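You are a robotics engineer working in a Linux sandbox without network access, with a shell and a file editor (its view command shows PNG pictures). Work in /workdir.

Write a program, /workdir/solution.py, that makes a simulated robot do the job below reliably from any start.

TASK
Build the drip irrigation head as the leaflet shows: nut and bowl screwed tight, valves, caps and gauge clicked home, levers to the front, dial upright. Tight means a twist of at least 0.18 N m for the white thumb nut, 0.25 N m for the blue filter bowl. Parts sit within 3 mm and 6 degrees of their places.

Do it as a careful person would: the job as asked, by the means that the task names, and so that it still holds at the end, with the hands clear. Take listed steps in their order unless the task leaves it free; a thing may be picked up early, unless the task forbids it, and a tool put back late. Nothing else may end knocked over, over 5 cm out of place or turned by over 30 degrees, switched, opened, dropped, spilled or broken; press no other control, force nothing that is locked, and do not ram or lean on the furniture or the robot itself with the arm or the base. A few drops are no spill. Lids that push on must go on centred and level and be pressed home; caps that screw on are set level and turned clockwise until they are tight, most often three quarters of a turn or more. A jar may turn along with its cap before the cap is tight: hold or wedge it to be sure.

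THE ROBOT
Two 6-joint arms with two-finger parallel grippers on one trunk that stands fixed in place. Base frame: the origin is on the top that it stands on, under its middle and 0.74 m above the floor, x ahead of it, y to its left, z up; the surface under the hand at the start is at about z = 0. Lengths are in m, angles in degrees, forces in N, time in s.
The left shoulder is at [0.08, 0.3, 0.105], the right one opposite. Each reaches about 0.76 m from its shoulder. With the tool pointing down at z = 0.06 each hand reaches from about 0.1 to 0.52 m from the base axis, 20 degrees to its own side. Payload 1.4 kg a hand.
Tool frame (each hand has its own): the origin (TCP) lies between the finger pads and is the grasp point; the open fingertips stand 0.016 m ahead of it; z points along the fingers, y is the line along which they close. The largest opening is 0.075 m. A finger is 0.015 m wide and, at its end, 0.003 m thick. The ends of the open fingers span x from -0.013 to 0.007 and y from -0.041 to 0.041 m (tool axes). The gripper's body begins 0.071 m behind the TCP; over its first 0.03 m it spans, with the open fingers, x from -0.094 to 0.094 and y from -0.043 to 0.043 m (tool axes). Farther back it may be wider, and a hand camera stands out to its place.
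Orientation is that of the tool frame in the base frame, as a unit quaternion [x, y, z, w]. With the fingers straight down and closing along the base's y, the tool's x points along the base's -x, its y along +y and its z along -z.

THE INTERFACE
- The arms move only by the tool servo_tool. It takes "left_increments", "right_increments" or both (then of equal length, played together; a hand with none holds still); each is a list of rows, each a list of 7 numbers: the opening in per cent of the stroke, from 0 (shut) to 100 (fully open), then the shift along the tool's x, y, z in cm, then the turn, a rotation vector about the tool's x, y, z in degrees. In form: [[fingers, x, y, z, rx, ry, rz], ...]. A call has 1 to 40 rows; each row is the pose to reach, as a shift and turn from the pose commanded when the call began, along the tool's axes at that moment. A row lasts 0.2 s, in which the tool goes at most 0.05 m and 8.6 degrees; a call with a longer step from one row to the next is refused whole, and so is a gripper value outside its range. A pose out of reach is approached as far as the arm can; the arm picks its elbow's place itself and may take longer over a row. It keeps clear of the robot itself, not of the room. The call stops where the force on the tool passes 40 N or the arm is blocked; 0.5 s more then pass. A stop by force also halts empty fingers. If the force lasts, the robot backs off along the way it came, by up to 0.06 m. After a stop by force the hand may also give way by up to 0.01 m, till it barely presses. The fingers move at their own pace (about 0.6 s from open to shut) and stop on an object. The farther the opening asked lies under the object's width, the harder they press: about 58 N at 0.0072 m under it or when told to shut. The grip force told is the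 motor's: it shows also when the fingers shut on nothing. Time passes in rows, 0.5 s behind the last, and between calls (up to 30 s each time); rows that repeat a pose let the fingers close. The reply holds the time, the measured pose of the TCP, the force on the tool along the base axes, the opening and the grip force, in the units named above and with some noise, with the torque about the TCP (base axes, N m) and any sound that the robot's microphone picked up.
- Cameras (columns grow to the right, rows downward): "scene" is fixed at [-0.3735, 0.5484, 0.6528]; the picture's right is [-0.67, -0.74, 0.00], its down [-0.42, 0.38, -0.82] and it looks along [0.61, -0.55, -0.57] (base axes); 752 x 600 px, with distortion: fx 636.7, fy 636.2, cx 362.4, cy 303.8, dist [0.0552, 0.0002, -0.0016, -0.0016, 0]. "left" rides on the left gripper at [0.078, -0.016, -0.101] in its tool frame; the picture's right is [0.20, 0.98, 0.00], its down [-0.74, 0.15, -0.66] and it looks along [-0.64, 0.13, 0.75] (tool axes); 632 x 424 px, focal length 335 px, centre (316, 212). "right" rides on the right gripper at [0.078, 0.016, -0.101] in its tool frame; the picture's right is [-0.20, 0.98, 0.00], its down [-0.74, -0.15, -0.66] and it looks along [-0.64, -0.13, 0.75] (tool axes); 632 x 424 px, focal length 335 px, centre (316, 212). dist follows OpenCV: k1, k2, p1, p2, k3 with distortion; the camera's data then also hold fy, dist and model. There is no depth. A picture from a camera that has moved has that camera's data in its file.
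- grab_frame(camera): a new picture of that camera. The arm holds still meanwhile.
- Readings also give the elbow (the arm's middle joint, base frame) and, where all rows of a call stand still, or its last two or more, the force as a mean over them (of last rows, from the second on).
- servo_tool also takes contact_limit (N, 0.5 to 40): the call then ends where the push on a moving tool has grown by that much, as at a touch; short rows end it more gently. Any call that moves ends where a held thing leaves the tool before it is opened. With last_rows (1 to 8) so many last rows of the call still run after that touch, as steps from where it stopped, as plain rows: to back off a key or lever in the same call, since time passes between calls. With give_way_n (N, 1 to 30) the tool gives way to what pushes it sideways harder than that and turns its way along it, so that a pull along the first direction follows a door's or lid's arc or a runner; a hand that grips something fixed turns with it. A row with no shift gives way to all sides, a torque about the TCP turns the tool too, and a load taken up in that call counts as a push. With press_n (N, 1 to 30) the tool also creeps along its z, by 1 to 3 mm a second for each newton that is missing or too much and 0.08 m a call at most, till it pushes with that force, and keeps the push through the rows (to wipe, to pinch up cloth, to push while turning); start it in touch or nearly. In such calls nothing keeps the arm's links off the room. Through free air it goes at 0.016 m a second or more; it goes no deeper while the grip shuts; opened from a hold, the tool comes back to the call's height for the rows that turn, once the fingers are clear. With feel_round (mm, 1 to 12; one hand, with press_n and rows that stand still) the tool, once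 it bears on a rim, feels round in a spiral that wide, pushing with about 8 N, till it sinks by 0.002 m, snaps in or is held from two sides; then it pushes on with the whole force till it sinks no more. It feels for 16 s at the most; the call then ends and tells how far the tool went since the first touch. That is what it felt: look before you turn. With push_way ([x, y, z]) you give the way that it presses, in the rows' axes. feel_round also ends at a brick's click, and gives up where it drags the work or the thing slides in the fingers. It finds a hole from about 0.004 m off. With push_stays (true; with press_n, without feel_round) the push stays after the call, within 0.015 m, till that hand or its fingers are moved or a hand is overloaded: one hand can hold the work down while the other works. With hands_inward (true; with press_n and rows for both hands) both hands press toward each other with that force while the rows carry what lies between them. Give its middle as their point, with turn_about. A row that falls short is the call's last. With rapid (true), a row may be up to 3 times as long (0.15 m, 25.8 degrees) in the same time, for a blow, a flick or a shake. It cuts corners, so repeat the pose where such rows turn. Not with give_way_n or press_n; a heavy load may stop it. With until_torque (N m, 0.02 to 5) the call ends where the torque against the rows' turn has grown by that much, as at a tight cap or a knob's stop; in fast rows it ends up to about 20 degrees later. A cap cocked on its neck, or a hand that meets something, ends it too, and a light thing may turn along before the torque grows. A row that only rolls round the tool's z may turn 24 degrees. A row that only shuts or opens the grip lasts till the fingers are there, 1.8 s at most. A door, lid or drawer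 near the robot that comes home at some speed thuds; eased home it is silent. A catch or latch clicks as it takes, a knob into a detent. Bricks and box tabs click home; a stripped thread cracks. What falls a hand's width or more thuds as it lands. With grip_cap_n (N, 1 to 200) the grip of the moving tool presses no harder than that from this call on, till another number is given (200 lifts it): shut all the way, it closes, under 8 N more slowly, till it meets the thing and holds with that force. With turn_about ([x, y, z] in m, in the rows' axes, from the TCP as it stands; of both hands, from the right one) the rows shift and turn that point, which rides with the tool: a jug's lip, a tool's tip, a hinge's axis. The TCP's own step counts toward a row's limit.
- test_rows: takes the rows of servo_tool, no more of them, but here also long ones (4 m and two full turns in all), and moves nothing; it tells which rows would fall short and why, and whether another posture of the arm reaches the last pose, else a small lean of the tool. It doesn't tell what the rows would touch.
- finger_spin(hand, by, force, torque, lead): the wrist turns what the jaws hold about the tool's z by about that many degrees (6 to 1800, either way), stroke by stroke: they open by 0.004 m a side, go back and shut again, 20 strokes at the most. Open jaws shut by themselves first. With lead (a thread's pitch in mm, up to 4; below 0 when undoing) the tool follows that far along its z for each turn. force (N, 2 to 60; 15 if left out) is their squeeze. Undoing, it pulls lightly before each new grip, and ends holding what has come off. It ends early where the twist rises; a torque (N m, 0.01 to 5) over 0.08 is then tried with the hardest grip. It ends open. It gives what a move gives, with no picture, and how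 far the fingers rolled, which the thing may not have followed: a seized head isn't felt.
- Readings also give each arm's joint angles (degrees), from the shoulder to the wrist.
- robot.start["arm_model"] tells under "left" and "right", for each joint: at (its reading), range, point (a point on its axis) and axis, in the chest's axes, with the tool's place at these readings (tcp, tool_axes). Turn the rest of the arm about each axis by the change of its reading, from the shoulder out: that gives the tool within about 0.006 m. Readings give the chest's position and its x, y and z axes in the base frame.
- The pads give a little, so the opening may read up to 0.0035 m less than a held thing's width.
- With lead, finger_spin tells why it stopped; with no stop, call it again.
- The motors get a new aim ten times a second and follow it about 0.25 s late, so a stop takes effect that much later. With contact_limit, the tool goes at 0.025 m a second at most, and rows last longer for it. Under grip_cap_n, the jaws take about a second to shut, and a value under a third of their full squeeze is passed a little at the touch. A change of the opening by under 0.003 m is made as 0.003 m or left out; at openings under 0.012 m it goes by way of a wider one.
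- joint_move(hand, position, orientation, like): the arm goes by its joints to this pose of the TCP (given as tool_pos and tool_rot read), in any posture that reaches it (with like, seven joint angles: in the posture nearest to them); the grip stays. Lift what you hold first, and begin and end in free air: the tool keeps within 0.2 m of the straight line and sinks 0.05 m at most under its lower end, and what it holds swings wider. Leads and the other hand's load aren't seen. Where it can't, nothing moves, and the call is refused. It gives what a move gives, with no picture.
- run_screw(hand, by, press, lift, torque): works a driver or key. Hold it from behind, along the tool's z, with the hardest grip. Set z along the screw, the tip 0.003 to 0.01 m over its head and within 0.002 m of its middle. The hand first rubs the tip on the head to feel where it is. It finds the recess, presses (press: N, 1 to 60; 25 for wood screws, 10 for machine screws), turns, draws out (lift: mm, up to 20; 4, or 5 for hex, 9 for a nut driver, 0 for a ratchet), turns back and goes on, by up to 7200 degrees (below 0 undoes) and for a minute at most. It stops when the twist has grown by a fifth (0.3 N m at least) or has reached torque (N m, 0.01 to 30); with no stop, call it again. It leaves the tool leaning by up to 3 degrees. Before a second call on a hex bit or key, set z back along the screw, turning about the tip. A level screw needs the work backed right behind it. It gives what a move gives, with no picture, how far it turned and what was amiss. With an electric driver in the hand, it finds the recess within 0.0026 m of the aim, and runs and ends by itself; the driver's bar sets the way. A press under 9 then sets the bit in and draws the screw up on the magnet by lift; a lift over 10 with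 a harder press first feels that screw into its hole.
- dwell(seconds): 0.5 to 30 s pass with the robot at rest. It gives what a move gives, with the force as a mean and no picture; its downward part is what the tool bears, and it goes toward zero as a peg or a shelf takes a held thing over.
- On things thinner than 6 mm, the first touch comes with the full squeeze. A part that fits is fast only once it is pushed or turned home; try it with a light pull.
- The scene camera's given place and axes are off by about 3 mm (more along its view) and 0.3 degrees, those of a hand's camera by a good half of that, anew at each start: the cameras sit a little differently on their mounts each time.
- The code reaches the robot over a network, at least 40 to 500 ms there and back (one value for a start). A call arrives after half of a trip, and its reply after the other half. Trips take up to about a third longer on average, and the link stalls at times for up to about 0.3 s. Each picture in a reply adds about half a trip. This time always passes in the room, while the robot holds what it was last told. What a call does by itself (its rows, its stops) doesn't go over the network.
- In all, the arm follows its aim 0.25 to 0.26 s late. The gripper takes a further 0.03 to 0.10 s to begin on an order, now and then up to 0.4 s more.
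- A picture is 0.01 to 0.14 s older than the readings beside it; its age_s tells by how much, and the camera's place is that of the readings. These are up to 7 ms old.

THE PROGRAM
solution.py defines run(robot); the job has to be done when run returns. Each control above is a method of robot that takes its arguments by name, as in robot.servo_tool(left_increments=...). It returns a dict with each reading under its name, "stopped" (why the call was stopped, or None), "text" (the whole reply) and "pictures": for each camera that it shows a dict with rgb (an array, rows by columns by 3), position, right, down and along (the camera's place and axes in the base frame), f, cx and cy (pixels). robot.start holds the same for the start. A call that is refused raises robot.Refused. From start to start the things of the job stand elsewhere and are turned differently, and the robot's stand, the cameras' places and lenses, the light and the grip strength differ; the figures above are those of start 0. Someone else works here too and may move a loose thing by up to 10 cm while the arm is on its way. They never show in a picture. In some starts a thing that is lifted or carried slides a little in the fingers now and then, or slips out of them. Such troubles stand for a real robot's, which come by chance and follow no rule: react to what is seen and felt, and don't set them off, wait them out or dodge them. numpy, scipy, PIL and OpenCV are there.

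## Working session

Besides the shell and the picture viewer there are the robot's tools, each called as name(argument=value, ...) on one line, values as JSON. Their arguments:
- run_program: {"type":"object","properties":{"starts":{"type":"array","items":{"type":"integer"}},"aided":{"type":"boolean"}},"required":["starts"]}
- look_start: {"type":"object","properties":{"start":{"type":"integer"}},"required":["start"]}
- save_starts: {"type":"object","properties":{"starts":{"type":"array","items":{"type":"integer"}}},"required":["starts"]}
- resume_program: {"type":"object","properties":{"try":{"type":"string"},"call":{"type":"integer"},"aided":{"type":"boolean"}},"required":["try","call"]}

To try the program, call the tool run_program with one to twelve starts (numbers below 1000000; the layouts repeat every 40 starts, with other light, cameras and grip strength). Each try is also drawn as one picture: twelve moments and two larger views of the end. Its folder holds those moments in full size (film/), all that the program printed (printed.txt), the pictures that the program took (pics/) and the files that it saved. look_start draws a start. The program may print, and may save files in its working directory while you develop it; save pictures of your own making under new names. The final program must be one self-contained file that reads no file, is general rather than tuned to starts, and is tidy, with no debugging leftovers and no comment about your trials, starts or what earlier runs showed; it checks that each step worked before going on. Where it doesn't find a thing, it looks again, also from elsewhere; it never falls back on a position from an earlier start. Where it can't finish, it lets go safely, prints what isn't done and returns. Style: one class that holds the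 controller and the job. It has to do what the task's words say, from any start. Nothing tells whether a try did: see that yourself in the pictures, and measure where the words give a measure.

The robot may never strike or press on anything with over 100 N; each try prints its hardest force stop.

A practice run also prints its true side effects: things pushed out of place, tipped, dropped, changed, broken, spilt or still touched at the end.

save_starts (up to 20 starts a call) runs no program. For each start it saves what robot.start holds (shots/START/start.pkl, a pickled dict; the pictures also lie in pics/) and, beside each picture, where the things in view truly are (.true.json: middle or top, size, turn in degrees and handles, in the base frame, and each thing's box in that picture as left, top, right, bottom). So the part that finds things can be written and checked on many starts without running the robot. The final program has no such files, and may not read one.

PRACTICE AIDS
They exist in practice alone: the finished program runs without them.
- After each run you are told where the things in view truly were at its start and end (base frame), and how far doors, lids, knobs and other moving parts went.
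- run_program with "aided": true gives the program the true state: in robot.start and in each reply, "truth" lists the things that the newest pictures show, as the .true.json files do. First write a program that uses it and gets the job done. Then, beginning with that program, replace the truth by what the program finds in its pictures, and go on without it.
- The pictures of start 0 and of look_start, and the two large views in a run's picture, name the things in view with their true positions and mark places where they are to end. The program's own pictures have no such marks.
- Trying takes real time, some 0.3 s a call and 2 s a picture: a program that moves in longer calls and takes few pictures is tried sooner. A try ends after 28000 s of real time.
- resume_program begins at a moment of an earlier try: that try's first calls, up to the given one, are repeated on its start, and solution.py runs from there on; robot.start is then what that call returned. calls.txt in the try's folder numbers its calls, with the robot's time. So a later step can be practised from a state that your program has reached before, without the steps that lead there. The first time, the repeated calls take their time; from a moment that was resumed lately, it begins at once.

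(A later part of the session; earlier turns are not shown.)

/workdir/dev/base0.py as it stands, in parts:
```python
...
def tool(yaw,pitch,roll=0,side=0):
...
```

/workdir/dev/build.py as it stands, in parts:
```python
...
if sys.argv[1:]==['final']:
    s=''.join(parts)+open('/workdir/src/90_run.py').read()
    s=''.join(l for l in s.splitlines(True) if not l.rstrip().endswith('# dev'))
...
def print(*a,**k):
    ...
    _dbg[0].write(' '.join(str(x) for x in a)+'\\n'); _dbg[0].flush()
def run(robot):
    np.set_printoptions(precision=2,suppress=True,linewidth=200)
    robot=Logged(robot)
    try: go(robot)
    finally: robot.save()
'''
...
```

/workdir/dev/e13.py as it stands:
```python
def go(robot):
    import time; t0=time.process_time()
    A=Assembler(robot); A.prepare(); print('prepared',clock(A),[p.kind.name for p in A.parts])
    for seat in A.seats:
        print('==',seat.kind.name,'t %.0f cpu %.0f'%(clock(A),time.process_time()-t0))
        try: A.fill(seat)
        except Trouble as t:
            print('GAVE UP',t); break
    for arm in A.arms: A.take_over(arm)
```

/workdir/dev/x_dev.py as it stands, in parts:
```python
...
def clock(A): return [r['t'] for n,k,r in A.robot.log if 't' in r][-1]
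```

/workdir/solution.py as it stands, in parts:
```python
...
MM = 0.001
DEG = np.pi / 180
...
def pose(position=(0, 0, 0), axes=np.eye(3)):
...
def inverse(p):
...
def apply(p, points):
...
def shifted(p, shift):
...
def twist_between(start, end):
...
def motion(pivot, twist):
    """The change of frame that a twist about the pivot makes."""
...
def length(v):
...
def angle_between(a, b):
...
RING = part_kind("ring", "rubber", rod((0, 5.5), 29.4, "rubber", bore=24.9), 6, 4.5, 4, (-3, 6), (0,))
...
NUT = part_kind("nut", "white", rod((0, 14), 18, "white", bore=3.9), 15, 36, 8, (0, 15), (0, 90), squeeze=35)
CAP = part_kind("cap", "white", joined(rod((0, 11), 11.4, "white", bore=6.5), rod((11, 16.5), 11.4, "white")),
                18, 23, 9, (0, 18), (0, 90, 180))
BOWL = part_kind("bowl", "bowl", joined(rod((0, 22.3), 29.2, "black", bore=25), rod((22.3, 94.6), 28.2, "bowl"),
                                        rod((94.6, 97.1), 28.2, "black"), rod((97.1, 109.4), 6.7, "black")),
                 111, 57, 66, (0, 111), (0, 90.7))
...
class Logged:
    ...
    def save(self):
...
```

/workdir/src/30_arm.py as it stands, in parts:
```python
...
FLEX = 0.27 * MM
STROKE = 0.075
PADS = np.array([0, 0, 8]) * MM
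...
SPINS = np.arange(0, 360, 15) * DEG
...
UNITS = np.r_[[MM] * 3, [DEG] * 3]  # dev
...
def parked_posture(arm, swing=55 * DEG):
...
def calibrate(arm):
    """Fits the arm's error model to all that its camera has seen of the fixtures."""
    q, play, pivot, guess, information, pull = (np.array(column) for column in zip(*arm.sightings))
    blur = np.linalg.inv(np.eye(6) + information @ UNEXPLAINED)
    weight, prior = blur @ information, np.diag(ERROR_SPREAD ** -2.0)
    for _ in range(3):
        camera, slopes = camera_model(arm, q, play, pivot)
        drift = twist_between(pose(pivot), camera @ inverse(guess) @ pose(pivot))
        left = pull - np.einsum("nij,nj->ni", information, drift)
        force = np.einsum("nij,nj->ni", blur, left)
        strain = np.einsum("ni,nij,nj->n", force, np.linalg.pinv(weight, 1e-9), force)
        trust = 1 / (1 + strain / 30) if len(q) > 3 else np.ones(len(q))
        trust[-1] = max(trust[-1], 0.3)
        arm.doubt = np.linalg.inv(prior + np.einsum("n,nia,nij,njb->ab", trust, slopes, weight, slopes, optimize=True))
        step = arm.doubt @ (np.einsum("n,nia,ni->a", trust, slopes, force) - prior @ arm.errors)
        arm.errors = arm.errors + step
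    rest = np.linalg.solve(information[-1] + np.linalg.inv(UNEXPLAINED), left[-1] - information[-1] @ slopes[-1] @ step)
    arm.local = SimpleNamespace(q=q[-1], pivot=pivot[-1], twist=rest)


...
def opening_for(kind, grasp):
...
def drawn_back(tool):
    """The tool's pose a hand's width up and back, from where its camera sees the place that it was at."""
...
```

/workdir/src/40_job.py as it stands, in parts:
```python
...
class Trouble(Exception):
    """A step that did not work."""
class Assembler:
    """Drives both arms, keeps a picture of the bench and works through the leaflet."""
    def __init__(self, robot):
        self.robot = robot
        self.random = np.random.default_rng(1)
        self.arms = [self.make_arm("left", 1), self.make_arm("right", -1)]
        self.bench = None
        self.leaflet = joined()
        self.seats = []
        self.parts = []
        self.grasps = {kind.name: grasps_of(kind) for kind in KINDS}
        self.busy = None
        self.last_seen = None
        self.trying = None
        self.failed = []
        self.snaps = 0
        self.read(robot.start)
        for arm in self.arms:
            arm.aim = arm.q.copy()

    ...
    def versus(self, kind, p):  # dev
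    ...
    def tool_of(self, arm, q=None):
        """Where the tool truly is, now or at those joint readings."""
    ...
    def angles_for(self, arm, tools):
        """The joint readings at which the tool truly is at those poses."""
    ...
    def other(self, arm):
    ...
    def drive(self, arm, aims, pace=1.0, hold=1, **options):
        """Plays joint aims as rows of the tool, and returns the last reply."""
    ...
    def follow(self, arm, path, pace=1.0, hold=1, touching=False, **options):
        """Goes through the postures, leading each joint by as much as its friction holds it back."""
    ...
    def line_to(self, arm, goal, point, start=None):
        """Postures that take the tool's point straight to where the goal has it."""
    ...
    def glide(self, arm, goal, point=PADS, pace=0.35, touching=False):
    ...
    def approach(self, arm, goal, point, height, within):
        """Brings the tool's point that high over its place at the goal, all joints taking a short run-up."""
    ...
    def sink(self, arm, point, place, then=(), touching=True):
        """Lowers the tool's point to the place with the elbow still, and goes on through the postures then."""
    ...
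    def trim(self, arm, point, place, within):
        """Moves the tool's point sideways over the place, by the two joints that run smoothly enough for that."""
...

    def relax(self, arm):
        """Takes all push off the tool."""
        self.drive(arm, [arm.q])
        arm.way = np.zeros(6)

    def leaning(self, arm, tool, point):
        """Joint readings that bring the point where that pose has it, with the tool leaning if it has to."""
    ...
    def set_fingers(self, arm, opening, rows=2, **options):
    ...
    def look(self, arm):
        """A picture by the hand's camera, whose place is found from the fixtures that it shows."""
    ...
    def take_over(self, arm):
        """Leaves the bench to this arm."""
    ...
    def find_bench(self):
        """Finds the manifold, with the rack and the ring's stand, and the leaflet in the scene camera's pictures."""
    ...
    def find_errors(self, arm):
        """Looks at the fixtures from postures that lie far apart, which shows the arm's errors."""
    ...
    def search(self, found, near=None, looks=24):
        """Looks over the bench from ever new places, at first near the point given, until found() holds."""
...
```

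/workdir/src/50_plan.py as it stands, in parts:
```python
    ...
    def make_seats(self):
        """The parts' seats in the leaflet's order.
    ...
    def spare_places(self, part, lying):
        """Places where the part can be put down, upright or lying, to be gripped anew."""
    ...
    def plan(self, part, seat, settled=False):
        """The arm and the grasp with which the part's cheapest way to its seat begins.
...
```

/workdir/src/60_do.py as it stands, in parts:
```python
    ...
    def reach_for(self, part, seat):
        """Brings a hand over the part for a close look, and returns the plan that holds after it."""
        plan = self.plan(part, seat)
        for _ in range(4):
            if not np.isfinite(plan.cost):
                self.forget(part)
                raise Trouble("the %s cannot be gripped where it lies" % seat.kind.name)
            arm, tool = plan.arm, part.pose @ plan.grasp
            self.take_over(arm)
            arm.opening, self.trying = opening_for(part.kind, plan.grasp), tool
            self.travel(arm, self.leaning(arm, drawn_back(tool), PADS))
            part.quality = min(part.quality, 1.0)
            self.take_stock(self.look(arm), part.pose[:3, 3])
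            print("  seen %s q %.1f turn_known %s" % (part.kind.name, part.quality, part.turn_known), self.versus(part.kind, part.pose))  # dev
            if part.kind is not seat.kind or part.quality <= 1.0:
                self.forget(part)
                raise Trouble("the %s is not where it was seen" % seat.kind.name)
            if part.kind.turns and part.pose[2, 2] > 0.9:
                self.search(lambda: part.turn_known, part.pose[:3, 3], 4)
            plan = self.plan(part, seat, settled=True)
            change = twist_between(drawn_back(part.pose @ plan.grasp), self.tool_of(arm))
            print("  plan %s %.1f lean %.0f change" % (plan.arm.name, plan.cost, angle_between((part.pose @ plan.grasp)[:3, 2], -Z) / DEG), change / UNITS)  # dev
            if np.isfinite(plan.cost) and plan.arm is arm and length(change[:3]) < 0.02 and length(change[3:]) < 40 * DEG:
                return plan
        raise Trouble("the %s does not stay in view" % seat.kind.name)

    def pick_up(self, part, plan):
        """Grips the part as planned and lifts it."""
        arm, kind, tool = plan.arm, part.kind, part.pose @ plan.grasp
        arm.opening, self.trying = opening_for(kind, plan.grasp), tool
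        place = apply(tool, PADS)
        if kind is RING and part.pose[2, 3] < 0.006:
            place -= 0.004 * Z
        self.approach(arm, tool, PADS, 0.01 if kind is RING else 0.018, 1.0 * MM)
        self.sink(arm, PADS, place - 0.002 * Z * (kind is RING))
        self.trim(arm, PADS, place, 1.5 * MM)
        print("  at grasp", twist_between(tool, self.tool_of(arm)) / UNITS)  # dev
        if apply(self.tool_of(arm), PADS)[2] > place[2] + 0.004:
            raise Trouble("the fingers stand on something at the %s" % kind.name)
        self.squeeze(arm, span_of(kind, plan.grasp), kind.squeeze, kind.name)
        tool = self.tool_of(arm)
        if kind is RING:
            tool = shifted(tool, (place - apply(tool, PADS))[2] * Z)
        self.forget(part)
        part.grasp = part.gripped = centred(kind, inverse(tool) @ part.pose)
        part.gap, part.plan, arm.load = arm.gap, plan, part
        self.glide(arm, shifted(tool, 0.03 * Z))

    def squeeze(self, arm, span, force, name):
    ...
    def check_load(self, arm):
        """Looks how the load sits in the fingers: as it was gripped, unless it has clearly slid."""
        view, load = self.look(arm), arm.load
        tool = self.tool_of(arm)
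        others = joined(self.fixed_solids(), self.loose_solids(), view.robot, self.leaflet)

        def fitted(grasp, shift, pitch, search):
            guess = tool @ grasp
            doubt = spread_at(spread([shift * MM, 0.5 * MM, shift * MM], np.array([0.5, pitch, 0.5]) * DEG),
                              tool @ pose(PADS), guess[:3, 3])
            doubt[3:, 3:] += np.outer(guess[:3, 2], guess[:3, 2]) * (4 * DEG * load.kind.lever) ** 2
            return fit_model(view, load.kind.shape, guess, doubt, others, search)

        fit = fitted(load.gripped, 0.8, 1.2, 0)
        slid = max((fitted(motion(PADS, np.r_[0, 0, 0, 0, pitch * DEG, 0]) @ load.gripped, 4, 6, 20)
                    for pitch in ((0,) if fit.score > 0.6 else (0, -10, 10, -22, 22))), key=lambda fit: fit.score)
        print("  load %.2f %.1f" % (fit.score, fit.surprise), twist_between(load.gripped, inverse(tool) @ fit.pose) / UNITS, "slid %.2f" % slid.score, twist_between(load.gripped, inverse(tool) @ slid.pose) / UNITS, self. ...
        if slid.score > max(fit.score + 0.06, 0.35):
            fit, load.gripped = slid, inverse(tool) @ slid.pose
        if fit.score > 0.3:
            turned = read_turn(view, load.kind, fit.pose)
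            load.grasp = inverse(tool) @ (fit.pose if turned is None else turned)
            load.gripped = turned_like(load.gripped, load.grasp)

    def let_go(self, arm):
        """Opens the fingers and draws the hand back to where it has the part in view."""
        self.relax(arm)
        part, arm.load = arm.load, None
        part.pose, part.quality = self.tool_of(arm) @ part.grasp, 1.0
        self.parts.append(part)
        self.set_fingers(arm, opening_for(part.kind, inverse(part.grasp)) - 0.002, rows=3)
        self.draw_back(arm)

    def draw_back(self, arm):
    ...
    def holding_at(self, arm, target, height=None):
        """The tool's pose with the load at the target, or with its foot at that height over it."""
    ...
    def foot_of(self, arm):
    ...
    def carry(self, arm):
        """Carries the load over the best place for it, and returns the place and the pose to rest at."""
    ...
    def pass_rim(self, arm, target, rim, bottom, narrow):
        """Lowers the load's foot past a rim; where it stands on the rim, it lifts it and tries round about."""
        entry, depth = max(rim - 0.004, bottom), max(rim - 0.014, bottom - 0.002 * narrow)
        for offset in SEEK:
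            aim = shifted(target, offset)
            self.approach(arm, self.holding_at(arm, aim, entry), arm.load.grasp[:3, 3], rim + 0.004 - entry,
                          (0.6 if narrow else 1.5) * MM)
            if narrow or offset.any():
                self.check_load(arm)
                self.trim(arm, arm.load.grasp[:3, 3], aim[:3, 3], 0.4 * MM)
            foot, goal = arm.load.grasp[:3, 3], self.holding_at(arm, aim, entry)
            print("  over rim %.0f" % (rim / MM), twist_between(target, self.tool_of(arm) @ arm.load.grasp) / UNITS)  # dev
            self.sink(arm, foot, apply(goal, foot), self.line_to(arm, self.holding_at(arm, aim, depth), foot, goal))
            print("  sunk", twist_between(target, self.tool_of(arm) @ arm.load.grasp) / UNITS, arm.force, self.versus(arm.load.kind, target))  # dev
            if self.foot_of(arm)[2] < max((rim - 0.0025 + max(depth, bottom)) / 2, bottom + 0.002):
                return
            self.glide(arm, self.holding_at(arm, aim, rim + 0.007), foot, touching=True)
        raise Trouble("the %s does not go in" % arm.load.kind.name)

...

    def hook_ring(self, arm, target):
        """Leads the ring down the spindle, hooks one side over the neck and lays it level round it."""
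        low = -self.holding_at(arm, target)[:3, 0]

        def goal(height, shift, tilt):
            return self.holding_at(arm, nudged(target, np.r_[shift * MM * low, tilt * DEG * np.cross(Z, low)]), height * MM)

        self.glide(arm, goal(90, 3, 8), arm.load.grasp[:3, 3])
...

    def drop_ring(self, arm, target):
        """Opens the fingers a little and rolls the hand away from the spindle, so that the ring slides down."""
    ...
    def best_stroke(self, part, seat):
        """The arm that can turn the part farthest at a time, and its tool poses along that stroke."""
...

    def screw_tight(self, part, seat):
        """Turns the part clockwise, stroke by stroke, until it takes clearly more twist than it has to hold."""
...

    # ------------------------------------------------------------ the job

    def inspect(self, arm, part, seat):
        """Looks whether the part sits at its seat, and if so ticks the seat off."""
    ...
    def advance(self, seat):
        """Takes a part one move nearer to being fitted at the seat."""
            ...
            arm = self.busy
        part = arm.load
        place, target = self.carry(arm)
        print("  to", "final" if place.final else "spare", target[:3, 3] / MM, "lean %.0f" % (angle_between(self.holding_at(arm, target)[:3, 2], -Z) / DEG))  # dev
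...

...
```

```bash
cd /workdir && python3 - <<'E'
def sub(f,a,b,n=1):
    s=open(f).read(); assert s.count(a)==1,(f,a,s.count(a)); open(f,'w').write(s.replace(a,b))
def between(f,a,b,new):
    s=open(f).read(); i=s.index(a); j=s.index(b,i) if b else len(s); open(f,'w').write(s[:i]+new+s[j:])
A='src/30_arm.py'; J='src/40_job.py'; P='src/50_plan.py'; D='src/60_do.py'
sub(D,'''            arm.opening, self.trying = opening_for(part.kind, plan.grasp), tool
            self.travel(arm, self.leaning(arm, drawn_back(tool), PADS))
''','''            self.trying = tool
            self.travel(arm, self.leaning(arm, drawn_back(tool), PADS), opening_for(part.kind, plan.grasp))
''')
sub(D,'''        self.sink(arm, PADS, place - 0.002 * Z * (kind is RING))
        self.trim''','''        for _ in range(3):
            self.sink(arm, PADS, place - 0.002 * Z * (kind is RING), touching=False)
            if apply(self.tool_of(arm), PADS)[2] < place[2] + 0.002:
                break
        self.trim''')
sub(D,"if slid.score > max(fit.score + 0.06, 0.35):","if slid.score > max(fit.score + 0.1, 0.35):")
sub(D,'''            load.grasp = inverse(tool) @ (fit.pose if turned is None else turned)
''','''            load.grasp = inverse(tool) @ (fit.pose if turned is None else turned)
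            load.turn_known |= turned is not None
''')
sub(D,'''        self.relax(arm)
        part, arm.load = arm.load, None
        part.pose, part.quality = self.tool_of(arm) @ part.grasp, 1.0
''','''        self.relax(arm)
        part, arm.load = arm.load, None
        part.pose, part.quality = self.tool_of(arm) @ part.grasp, 1.0
''')
between(D,'''            self.sink(arm, foot, apply(goal, foot), self.line_to''','''    def hook_ring''','''            free = arm.push
            self.sink(arm, foot, apply(goal, foot), self.line_to(arm, self.holding_at(arm, aim, depth), foot, goal))
            rest = arm.aim
            for force in (0, 3, 8) if narrow else (0, 3):
                if force:
                    self.press(arm, rest, foot, force)
                print("  sunk", force, twist_between(target, self.tool_of(arm) @ arm.load.grasp) / UNITS, arm.push - free, self.versus(arm.load.kind, target))  # dev
                if self.foot_of(arm)[2] + FLEX * max(arm.push - free, 0) < max(rim - 0.004, (rim + bottom) / 2):
                    return
            self.glide(arm, self.holding_at(arm, aim, rim + 0.007), foot, touching=True)
        raise Trouble("the %s does not go in" % arm.load.kind.name)

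    def set_down(self, arm, place, target):
        """Lowers the load until it rests at the target."""
        height = target[2, 3]
        for rim, following in zip(place.rims, place.rims[1:] + [None]):
            self.pass_rim(arm, target, rim, height if following is None else following + 0.005, following is None)
        if place.pushed:
            return self.push_home(arm)
        foot = arm.load.grasp[:3, 3]
        if not place.rims:
            self.approach(arm, self.holding_at(arm, target), foot, 0.008, 1.5 * MM)
            self.sink(arm, foot, target[:3, 3] - 0.003 * Z)
        for press in (0.002, 0.006, 0.012):
            print("  down", twist_between(target, self.tool_of(arm) @ arm.load.grasp) / UNITS, arm.push, self.versus(arm.load.kind, target))  # dev
            if self.foot_of(arm)[2] < height + 0.0015:
                return
            self.glide(arm, self.holding_at(arm, target, height - press), foot, touching=True)
        if self.foot_of(arm)[2] > height + 0.004:
            raise Trouble("the %s does not come down to its place" % arm.load.kind.name)

    def push_home(self, arm):
        """Pushes the load down, ever harder, until it clicks."""
        rest = arm.aim
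        for force in range(8, 45, 4):
            if self.snaps or self.press(arm, rest, arm.load.grasp[:3, 3], force)["stopped"]:
                break
        print("  pushed", force, arm.force, self.foot_of(arm) / MM, self.versus(arm.load.kind, self.tool_of(arm) @ arm.load.grasp))  # dev
        self.drive(arm, [rest], 0.25)
        if not self.snaps:
            raise Trouble("the %s did not click home" % arm.load.kind.name)

''')
between(D,'''    def screw_tight''','''    # ------------------------------------------------------------ the job''','''    def withstands(self, arm, tool, axis, twist):
        """Turns the gripped part on in small steps, and tells whether it holds out against that twist."""
        held = 0
        for angle in np.arange(3, 25, 3) * DEG:
            self.follow(arm, [self.angles_for(arm, motion(axis, np.r_[0, 0, -0.003, -angle * Z]) @ tool)], 0.3, 2, True)
            print("  firm %.0f" % (angle / DEG), arm.twist, twist_between(tool, self.tool_of(arm)) / UNITS)  # dev
            held += arm.twist > twist
            if held == 2 or arm.twist > 1.3 * twist:
                return True
        return False

    def screw_tight(self, part, seat):
        """Turns the part clockwise, stroke by stroke, until it takes clearly more twist than it has to hold."""
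        kind, thread = part.kind, seat.thread
        arm, tools = self.best_stroke(part, seat)
        at = door = int(np.abs(self.angles_for(arm, tools)[:, 5]).argmin())
        travel, step = seat.loose.pose[2, 3] - seat.pose[2, 3], thread.pitch / len(SPINS)
        sunk = np.clip(seat.loose.pose[2, 3] - part.pose[2, 3], 0, travel)
        opening, self.trying = min(kind.width + 0.015, STROKE), tools[door]
        self.take_over(arm)
        self.travel(arm, self.leaning(arm, shifted(tools[door], (kind.height - thread.grip + 0.02) * Z), PADS), opening)
        self.look(arm)
        self.glide(arm, shifted(tools[door], -sunk * Z))
        print("  stroke", arm.name, len(tools), door, "lean %.0f" % (angle_between(tools[0, :3, 2], -Z) / DEG))  # dev
        twists, firm, tight = [], False, False
        for _ in range(int((travel + 3 * thread.pitch) / step / (len(tools) - 1)) + 4):
            stroke = shifted(tools, -min(sunk, travel) * Z)
            self.follow(arm, self.angles_for(arm, stroke[at::-1]), hold=2)
            self.trim(arm, PADS, apply(stroke[0], PADS), 1.2 * MM)
            self.squeeze(arm, kind.width, np.interp((sunk - travel) / thread.pitch, (1, 3), (30, 58)) if firm else 22, kind.name)
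            running = np.clip(np.median(twists), 0.04, 0.14) if twists else 0.1
            tight = firm and self.withstands(arm, self.tool_of(arm), seat.pose[:3, 3], running + 1.5 * thread.twist)
            if not tight:
                pace = 1.0 if sunk + len(tools) * step < travel - 0.2 * thread.pitch else 0.55
                path = self.angles_for(arm, shifted(stroke[1 + firm:], -0.004 * Z))
                stopped = self.follow(arm, path, pace, 2, True, until_torque=0.16)["stopped"]
                twists.append(arm.twist)
            at = int(length(twist_between(self.tool_of(arm), stroke)[:, 3:]).argmin())
            sunk += at * step
            print("  stroke at %d sunk %.1f" % (at, sunk / MM), arm.twist, twist_between(stroke[at], self.tool_of(arm)) / UNITS, self.versus(kind, seat.pose))  # dev
            arm.opening = opening
            self.relax(arm, 3)
            if tight:
                break
            firm = bool(stopped) or twists[-1] > running + 0.12 or sunk > travel + 0.7 * thread.pitch
        self.follow(arm, self.angles_for(arm, stroke[np.linspace(at, door, abs(at - door) + 1, dtype=int)]), hold=2)
        self.glide(arm, shifted(stroke[door], max(kind.height - thread.grip + 0.02, 0.05) * Z))
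        part.pose = seat.pose
        if not tight:
            raise Trouble("the %s does not come tight" % kind.name)

''')
sub(J,'''    def relax(self, arm):
        """Takes all push off the tool."""
        self.drive(arm, [arm.q])
''','''    def relax(self, arm, hold=1):
        """Takes all push off the tool."""
        self.drive(arm, [arm.q], hold=hold)
''')
between(D,'''        part = arm.load
        place, target = self.carry(arm)''',None,'''        self.deliver(arm, seat)

    def deliver(self, arm, seat):
        """Brings the load to its next place, and checks it there if that is its seat."""
        part = arm.load
        place, target = self.carry(arm)
        print("  to", "final" if place.final else "spare", target[:3, 3] / MM, "lean %.0f" % (angle_between(self.holding_at(arm, target)[:3, 2], -Z) / DEG))  # dev
        self.snaps = 0
        if place.final and part.kind is RING:
            self.hook_ring(arm, target)
            self.drop_ring(arm, target)
        else:
            self.set_down(arm, place, target)
            self.let_go(arm)
            part.pose = target
        if place.final and not seat.thread:
            self.inspect(arm, part, seat)

    def send_aside(self, part):
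        """Changes the plan for a held part, so that it is put down next."""
        places = self.spare_places(part, False) + self.spare_places(part, True)
        to_go = [place.barred + 3 * (abs(place.pose[2, 2]) < 0.5) for place in places]
        part.plan = SimpleNamespace(places=places, to_go=np.array(to_go))

    def back_off(self):
        """After a trouble, lifts the hand clear and notes its pose as one to avoid."""
        arm = self.busy
        if self.trying is not None:
            self.failed.append(self.trying)
        self.trying = None
        if arm.load is not None:
            arm.load.troubles += 1
            if arm.load.troubles > 1:
                self.send_aside(arm.load)
        elif arm.opening < 0.001:
            self.set_fingers(arm, max(arm.gap + 0.012, 0.02))
        if self.tool_of(arm)[2, 3] < 0.22:
            self.draw_back(arm)

    def persist(self, step, done, troubles):
        """Repeats the step until done() holds, backing off after each trouble; tells whether it came to that."""
        pending = None
        for _ in range(troubles + 12):
            try:
                if pending is not None:
                    pending = None
                    self.back_off()
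                if done() or not troubles:
                    break
                step()
            except Trouble as trouble:
                print("Trouble: %s." % trouble)
                pending, troubles = trouble, max(troubles - 1, 0)
        return done()

    def fill(self, seat):
        self.failed, self.last_seen = [], None
        if not self.persist(lambda: self.advance(seat), lambda: seat.done, 10):
            raise Trouble("the %s could not be fitted" % seat.kind.name)

    def prepare(self):
        self.find_bench()
        self.make_seats()
        for arm in self.arms:
            self.find_errors(arm)
        self.search(self.all_found)

    def clear_away(self):
        """Puts down what a hand still holds, and parks both arms."""
        def step():
            arm = self.busy
            if arm.load is not None:
                self.send_aside(arm.load)
                self.deliver(arm, None)
            self.take_over(self.other(arm))
            self.take_over(arm)

        def parked():
            return all(arm.load is None and np.abs(arm.q - parked_posture(arm)).max() <= 5 * DEG for arm in self.arms)

        self.persist(step, parked, 4)

    def build(self):
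        try:
            self.prepare()
            for seat in self.seats:
                self.fill(seat)
        except Trouble as trouble:
            print("Stopped: %s." % trouble)
        self.clear_away()
        left = [seat.kind.name for seat in self.seats if not seat.done] if self.seats else ["all parts"]
        print("Not fitted: %s." % ", ".join(left) if left else "The head is built.")
''')
sub(D,"part.gap, part.plan, arm.load = arm.gap, plan, part","part.gap, part.plan, part.troubles, arm.load = arm.gap, plan, 0, part")
sub(J,"        self.busy = None\n","        self.busy = self.arms[0]\n")
open('src/90_run.py','w').write('''

def run(robot):
    Assembler(robot).build()
''')
open('dev/e13.py','w').write('''def go(robot):
    import time; t0=time.process_time(); w0=time.time()
    A=Assembler(robot)
    class Out(Exception): pass
    read=A.read
    def capped(reply):
        if reply.get('t',0)>CAP: raise Out()
        return read(reply)
    A.read=capped
    try:
        A.prepare(); print('prepared',clock(A),[p.kind.name for p in A.parts])
        for seat in A.seats:
            print('==',seat.kind.name,'t %.0f cpu %.0f wall %.0f'%(clock(A),time.process_time()-t0,time.time()-w0))
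            t1=clock(A); A.failed,A.last_seen=[],None
            if not A.persist(lambda:A.advance(seat),lambda:seat.done or clock(A)-t1>(520 if seat.thread else 330),5) or not seat.done:
                print('GAVE UP',seat.kind.name); A.clear_away()
                if seat.kind in (NUT,BOWL) or A.busy.load is not None: break
                seat.done=True
            robot.save()
        print('== end t %.0f cpu %.0f wall %.0f'%(clock(A),time.process_time()-t0,time.time()-w0))
        A.clear_away()
    except Out: print('OUT OF TIME')
    except Exception:
        import traceback; print('CRASH',traceback.format_exc())
CAP_T=1900
'''.replace('>CAP:','>CAP_T:'))
E
python3 dev/build.py dev/x_dev.py dev/e13.py && python3 -m pyflakes solution.py 2>&1 | head; grep -n "self.busy" src/*.py | cut -c1-140
```

```text
python3.13: No module named pyflakes
src/40_job.py:21:        self.busy = self.arms[0]
src/40_job.py:404:        self.busy, other = arm, self.other(arm)
src/40_job.py:469:            merits = [seen @ worth / (3 + length(q - arm.q) + 2 * (arm is not self.busy)) for arm, q, seen in options]
src/50_plan.py:93:        if arm is not self.busy:
src/60_do.py:313:        arm = self.busy
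src/60_do.py:318:                return self.inspect(self.busy, part, seat)
src/60_do.py:320:            arm = self.busy
src/60_do.py:347:        arm = self.busy
src/60_do.py:391:            arm = self.busy
```

```bash
cd /workdir && cat > dev/names.py <<'E'
"""undefined / unused global names and unused methods in solution.py"""
import ast,builtins,re,sys
s=open('/workdir/solution.py').read(); t=ast.parse(s)
import symtable
top=symtable.symtable(s,'s','exec'); G={x.get_name() for x in top.get_symbols() if x.is_assigned() or x.is_imported() or x.is_namespace()}
def walk(tb):
    for x in tb.get_symbols():
        if x.is_global() and x.is_referenced() and x.get_name() not in G and not hasattr(builtins,x.get_name()): print('undefined',x.get_name(),'in',tb.get_name())
        if tb.get_type()=='function' and x.is_local() and x.is_assigned() and not x.is_referenced() and x.get_name()!='_' and not any(x.get_name() in [y.get_name() for y in c.get_symbols()] for c in tb.get_children()): print('unused local',x.get_name(),'in',tb.get_name())
    for c in tb.get_children(): walk(c)
walk(top)
defs=[n.name for n in ast.walk(t) if isinstance(n,ast.FunctionDef)]
for n in sorted(G|set(defs)):
    if len(re.findall(r'\b'+n+r'\b',s))<2 and n not in('run','__init__','__getattr__'): print('unused',n)
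cls=[c for c in t.body if isinstance(c,ast.ClassDef) and c.name=='Assembler'][0]
have={n.name for n in cls.body if isinstance(n,ast.FunctionDef)}|{n.attr for n in ast.walk(cls) if isinstance(n,ast.Attribute) and isinstance(n.ctx,ast.Store)}
for n in ast.walk(cls):
    if isinstance(n,ast.Attribute) and isinstance(n.value,ast.Name) and n.value.id=='self' and n.attr not in have: print('no attr',n.attr)
E
python3 dev/names.py
```

```text
unused local code in edge_scores
unused local gain in edge_scores
unused local round_ in fit_model
unused local level in wrong_end
unused local sign in hand_screens
unused local points in arm_solids
unused local now in sink
unused local axis in leaning
unused local seeds in find_bench
unused local doubt in find_bench
unused local here in plan
unused local place in plan
unused local grasps in choose_place
unused local n in clock
unused local k in clock
unused DARK
unused build
```

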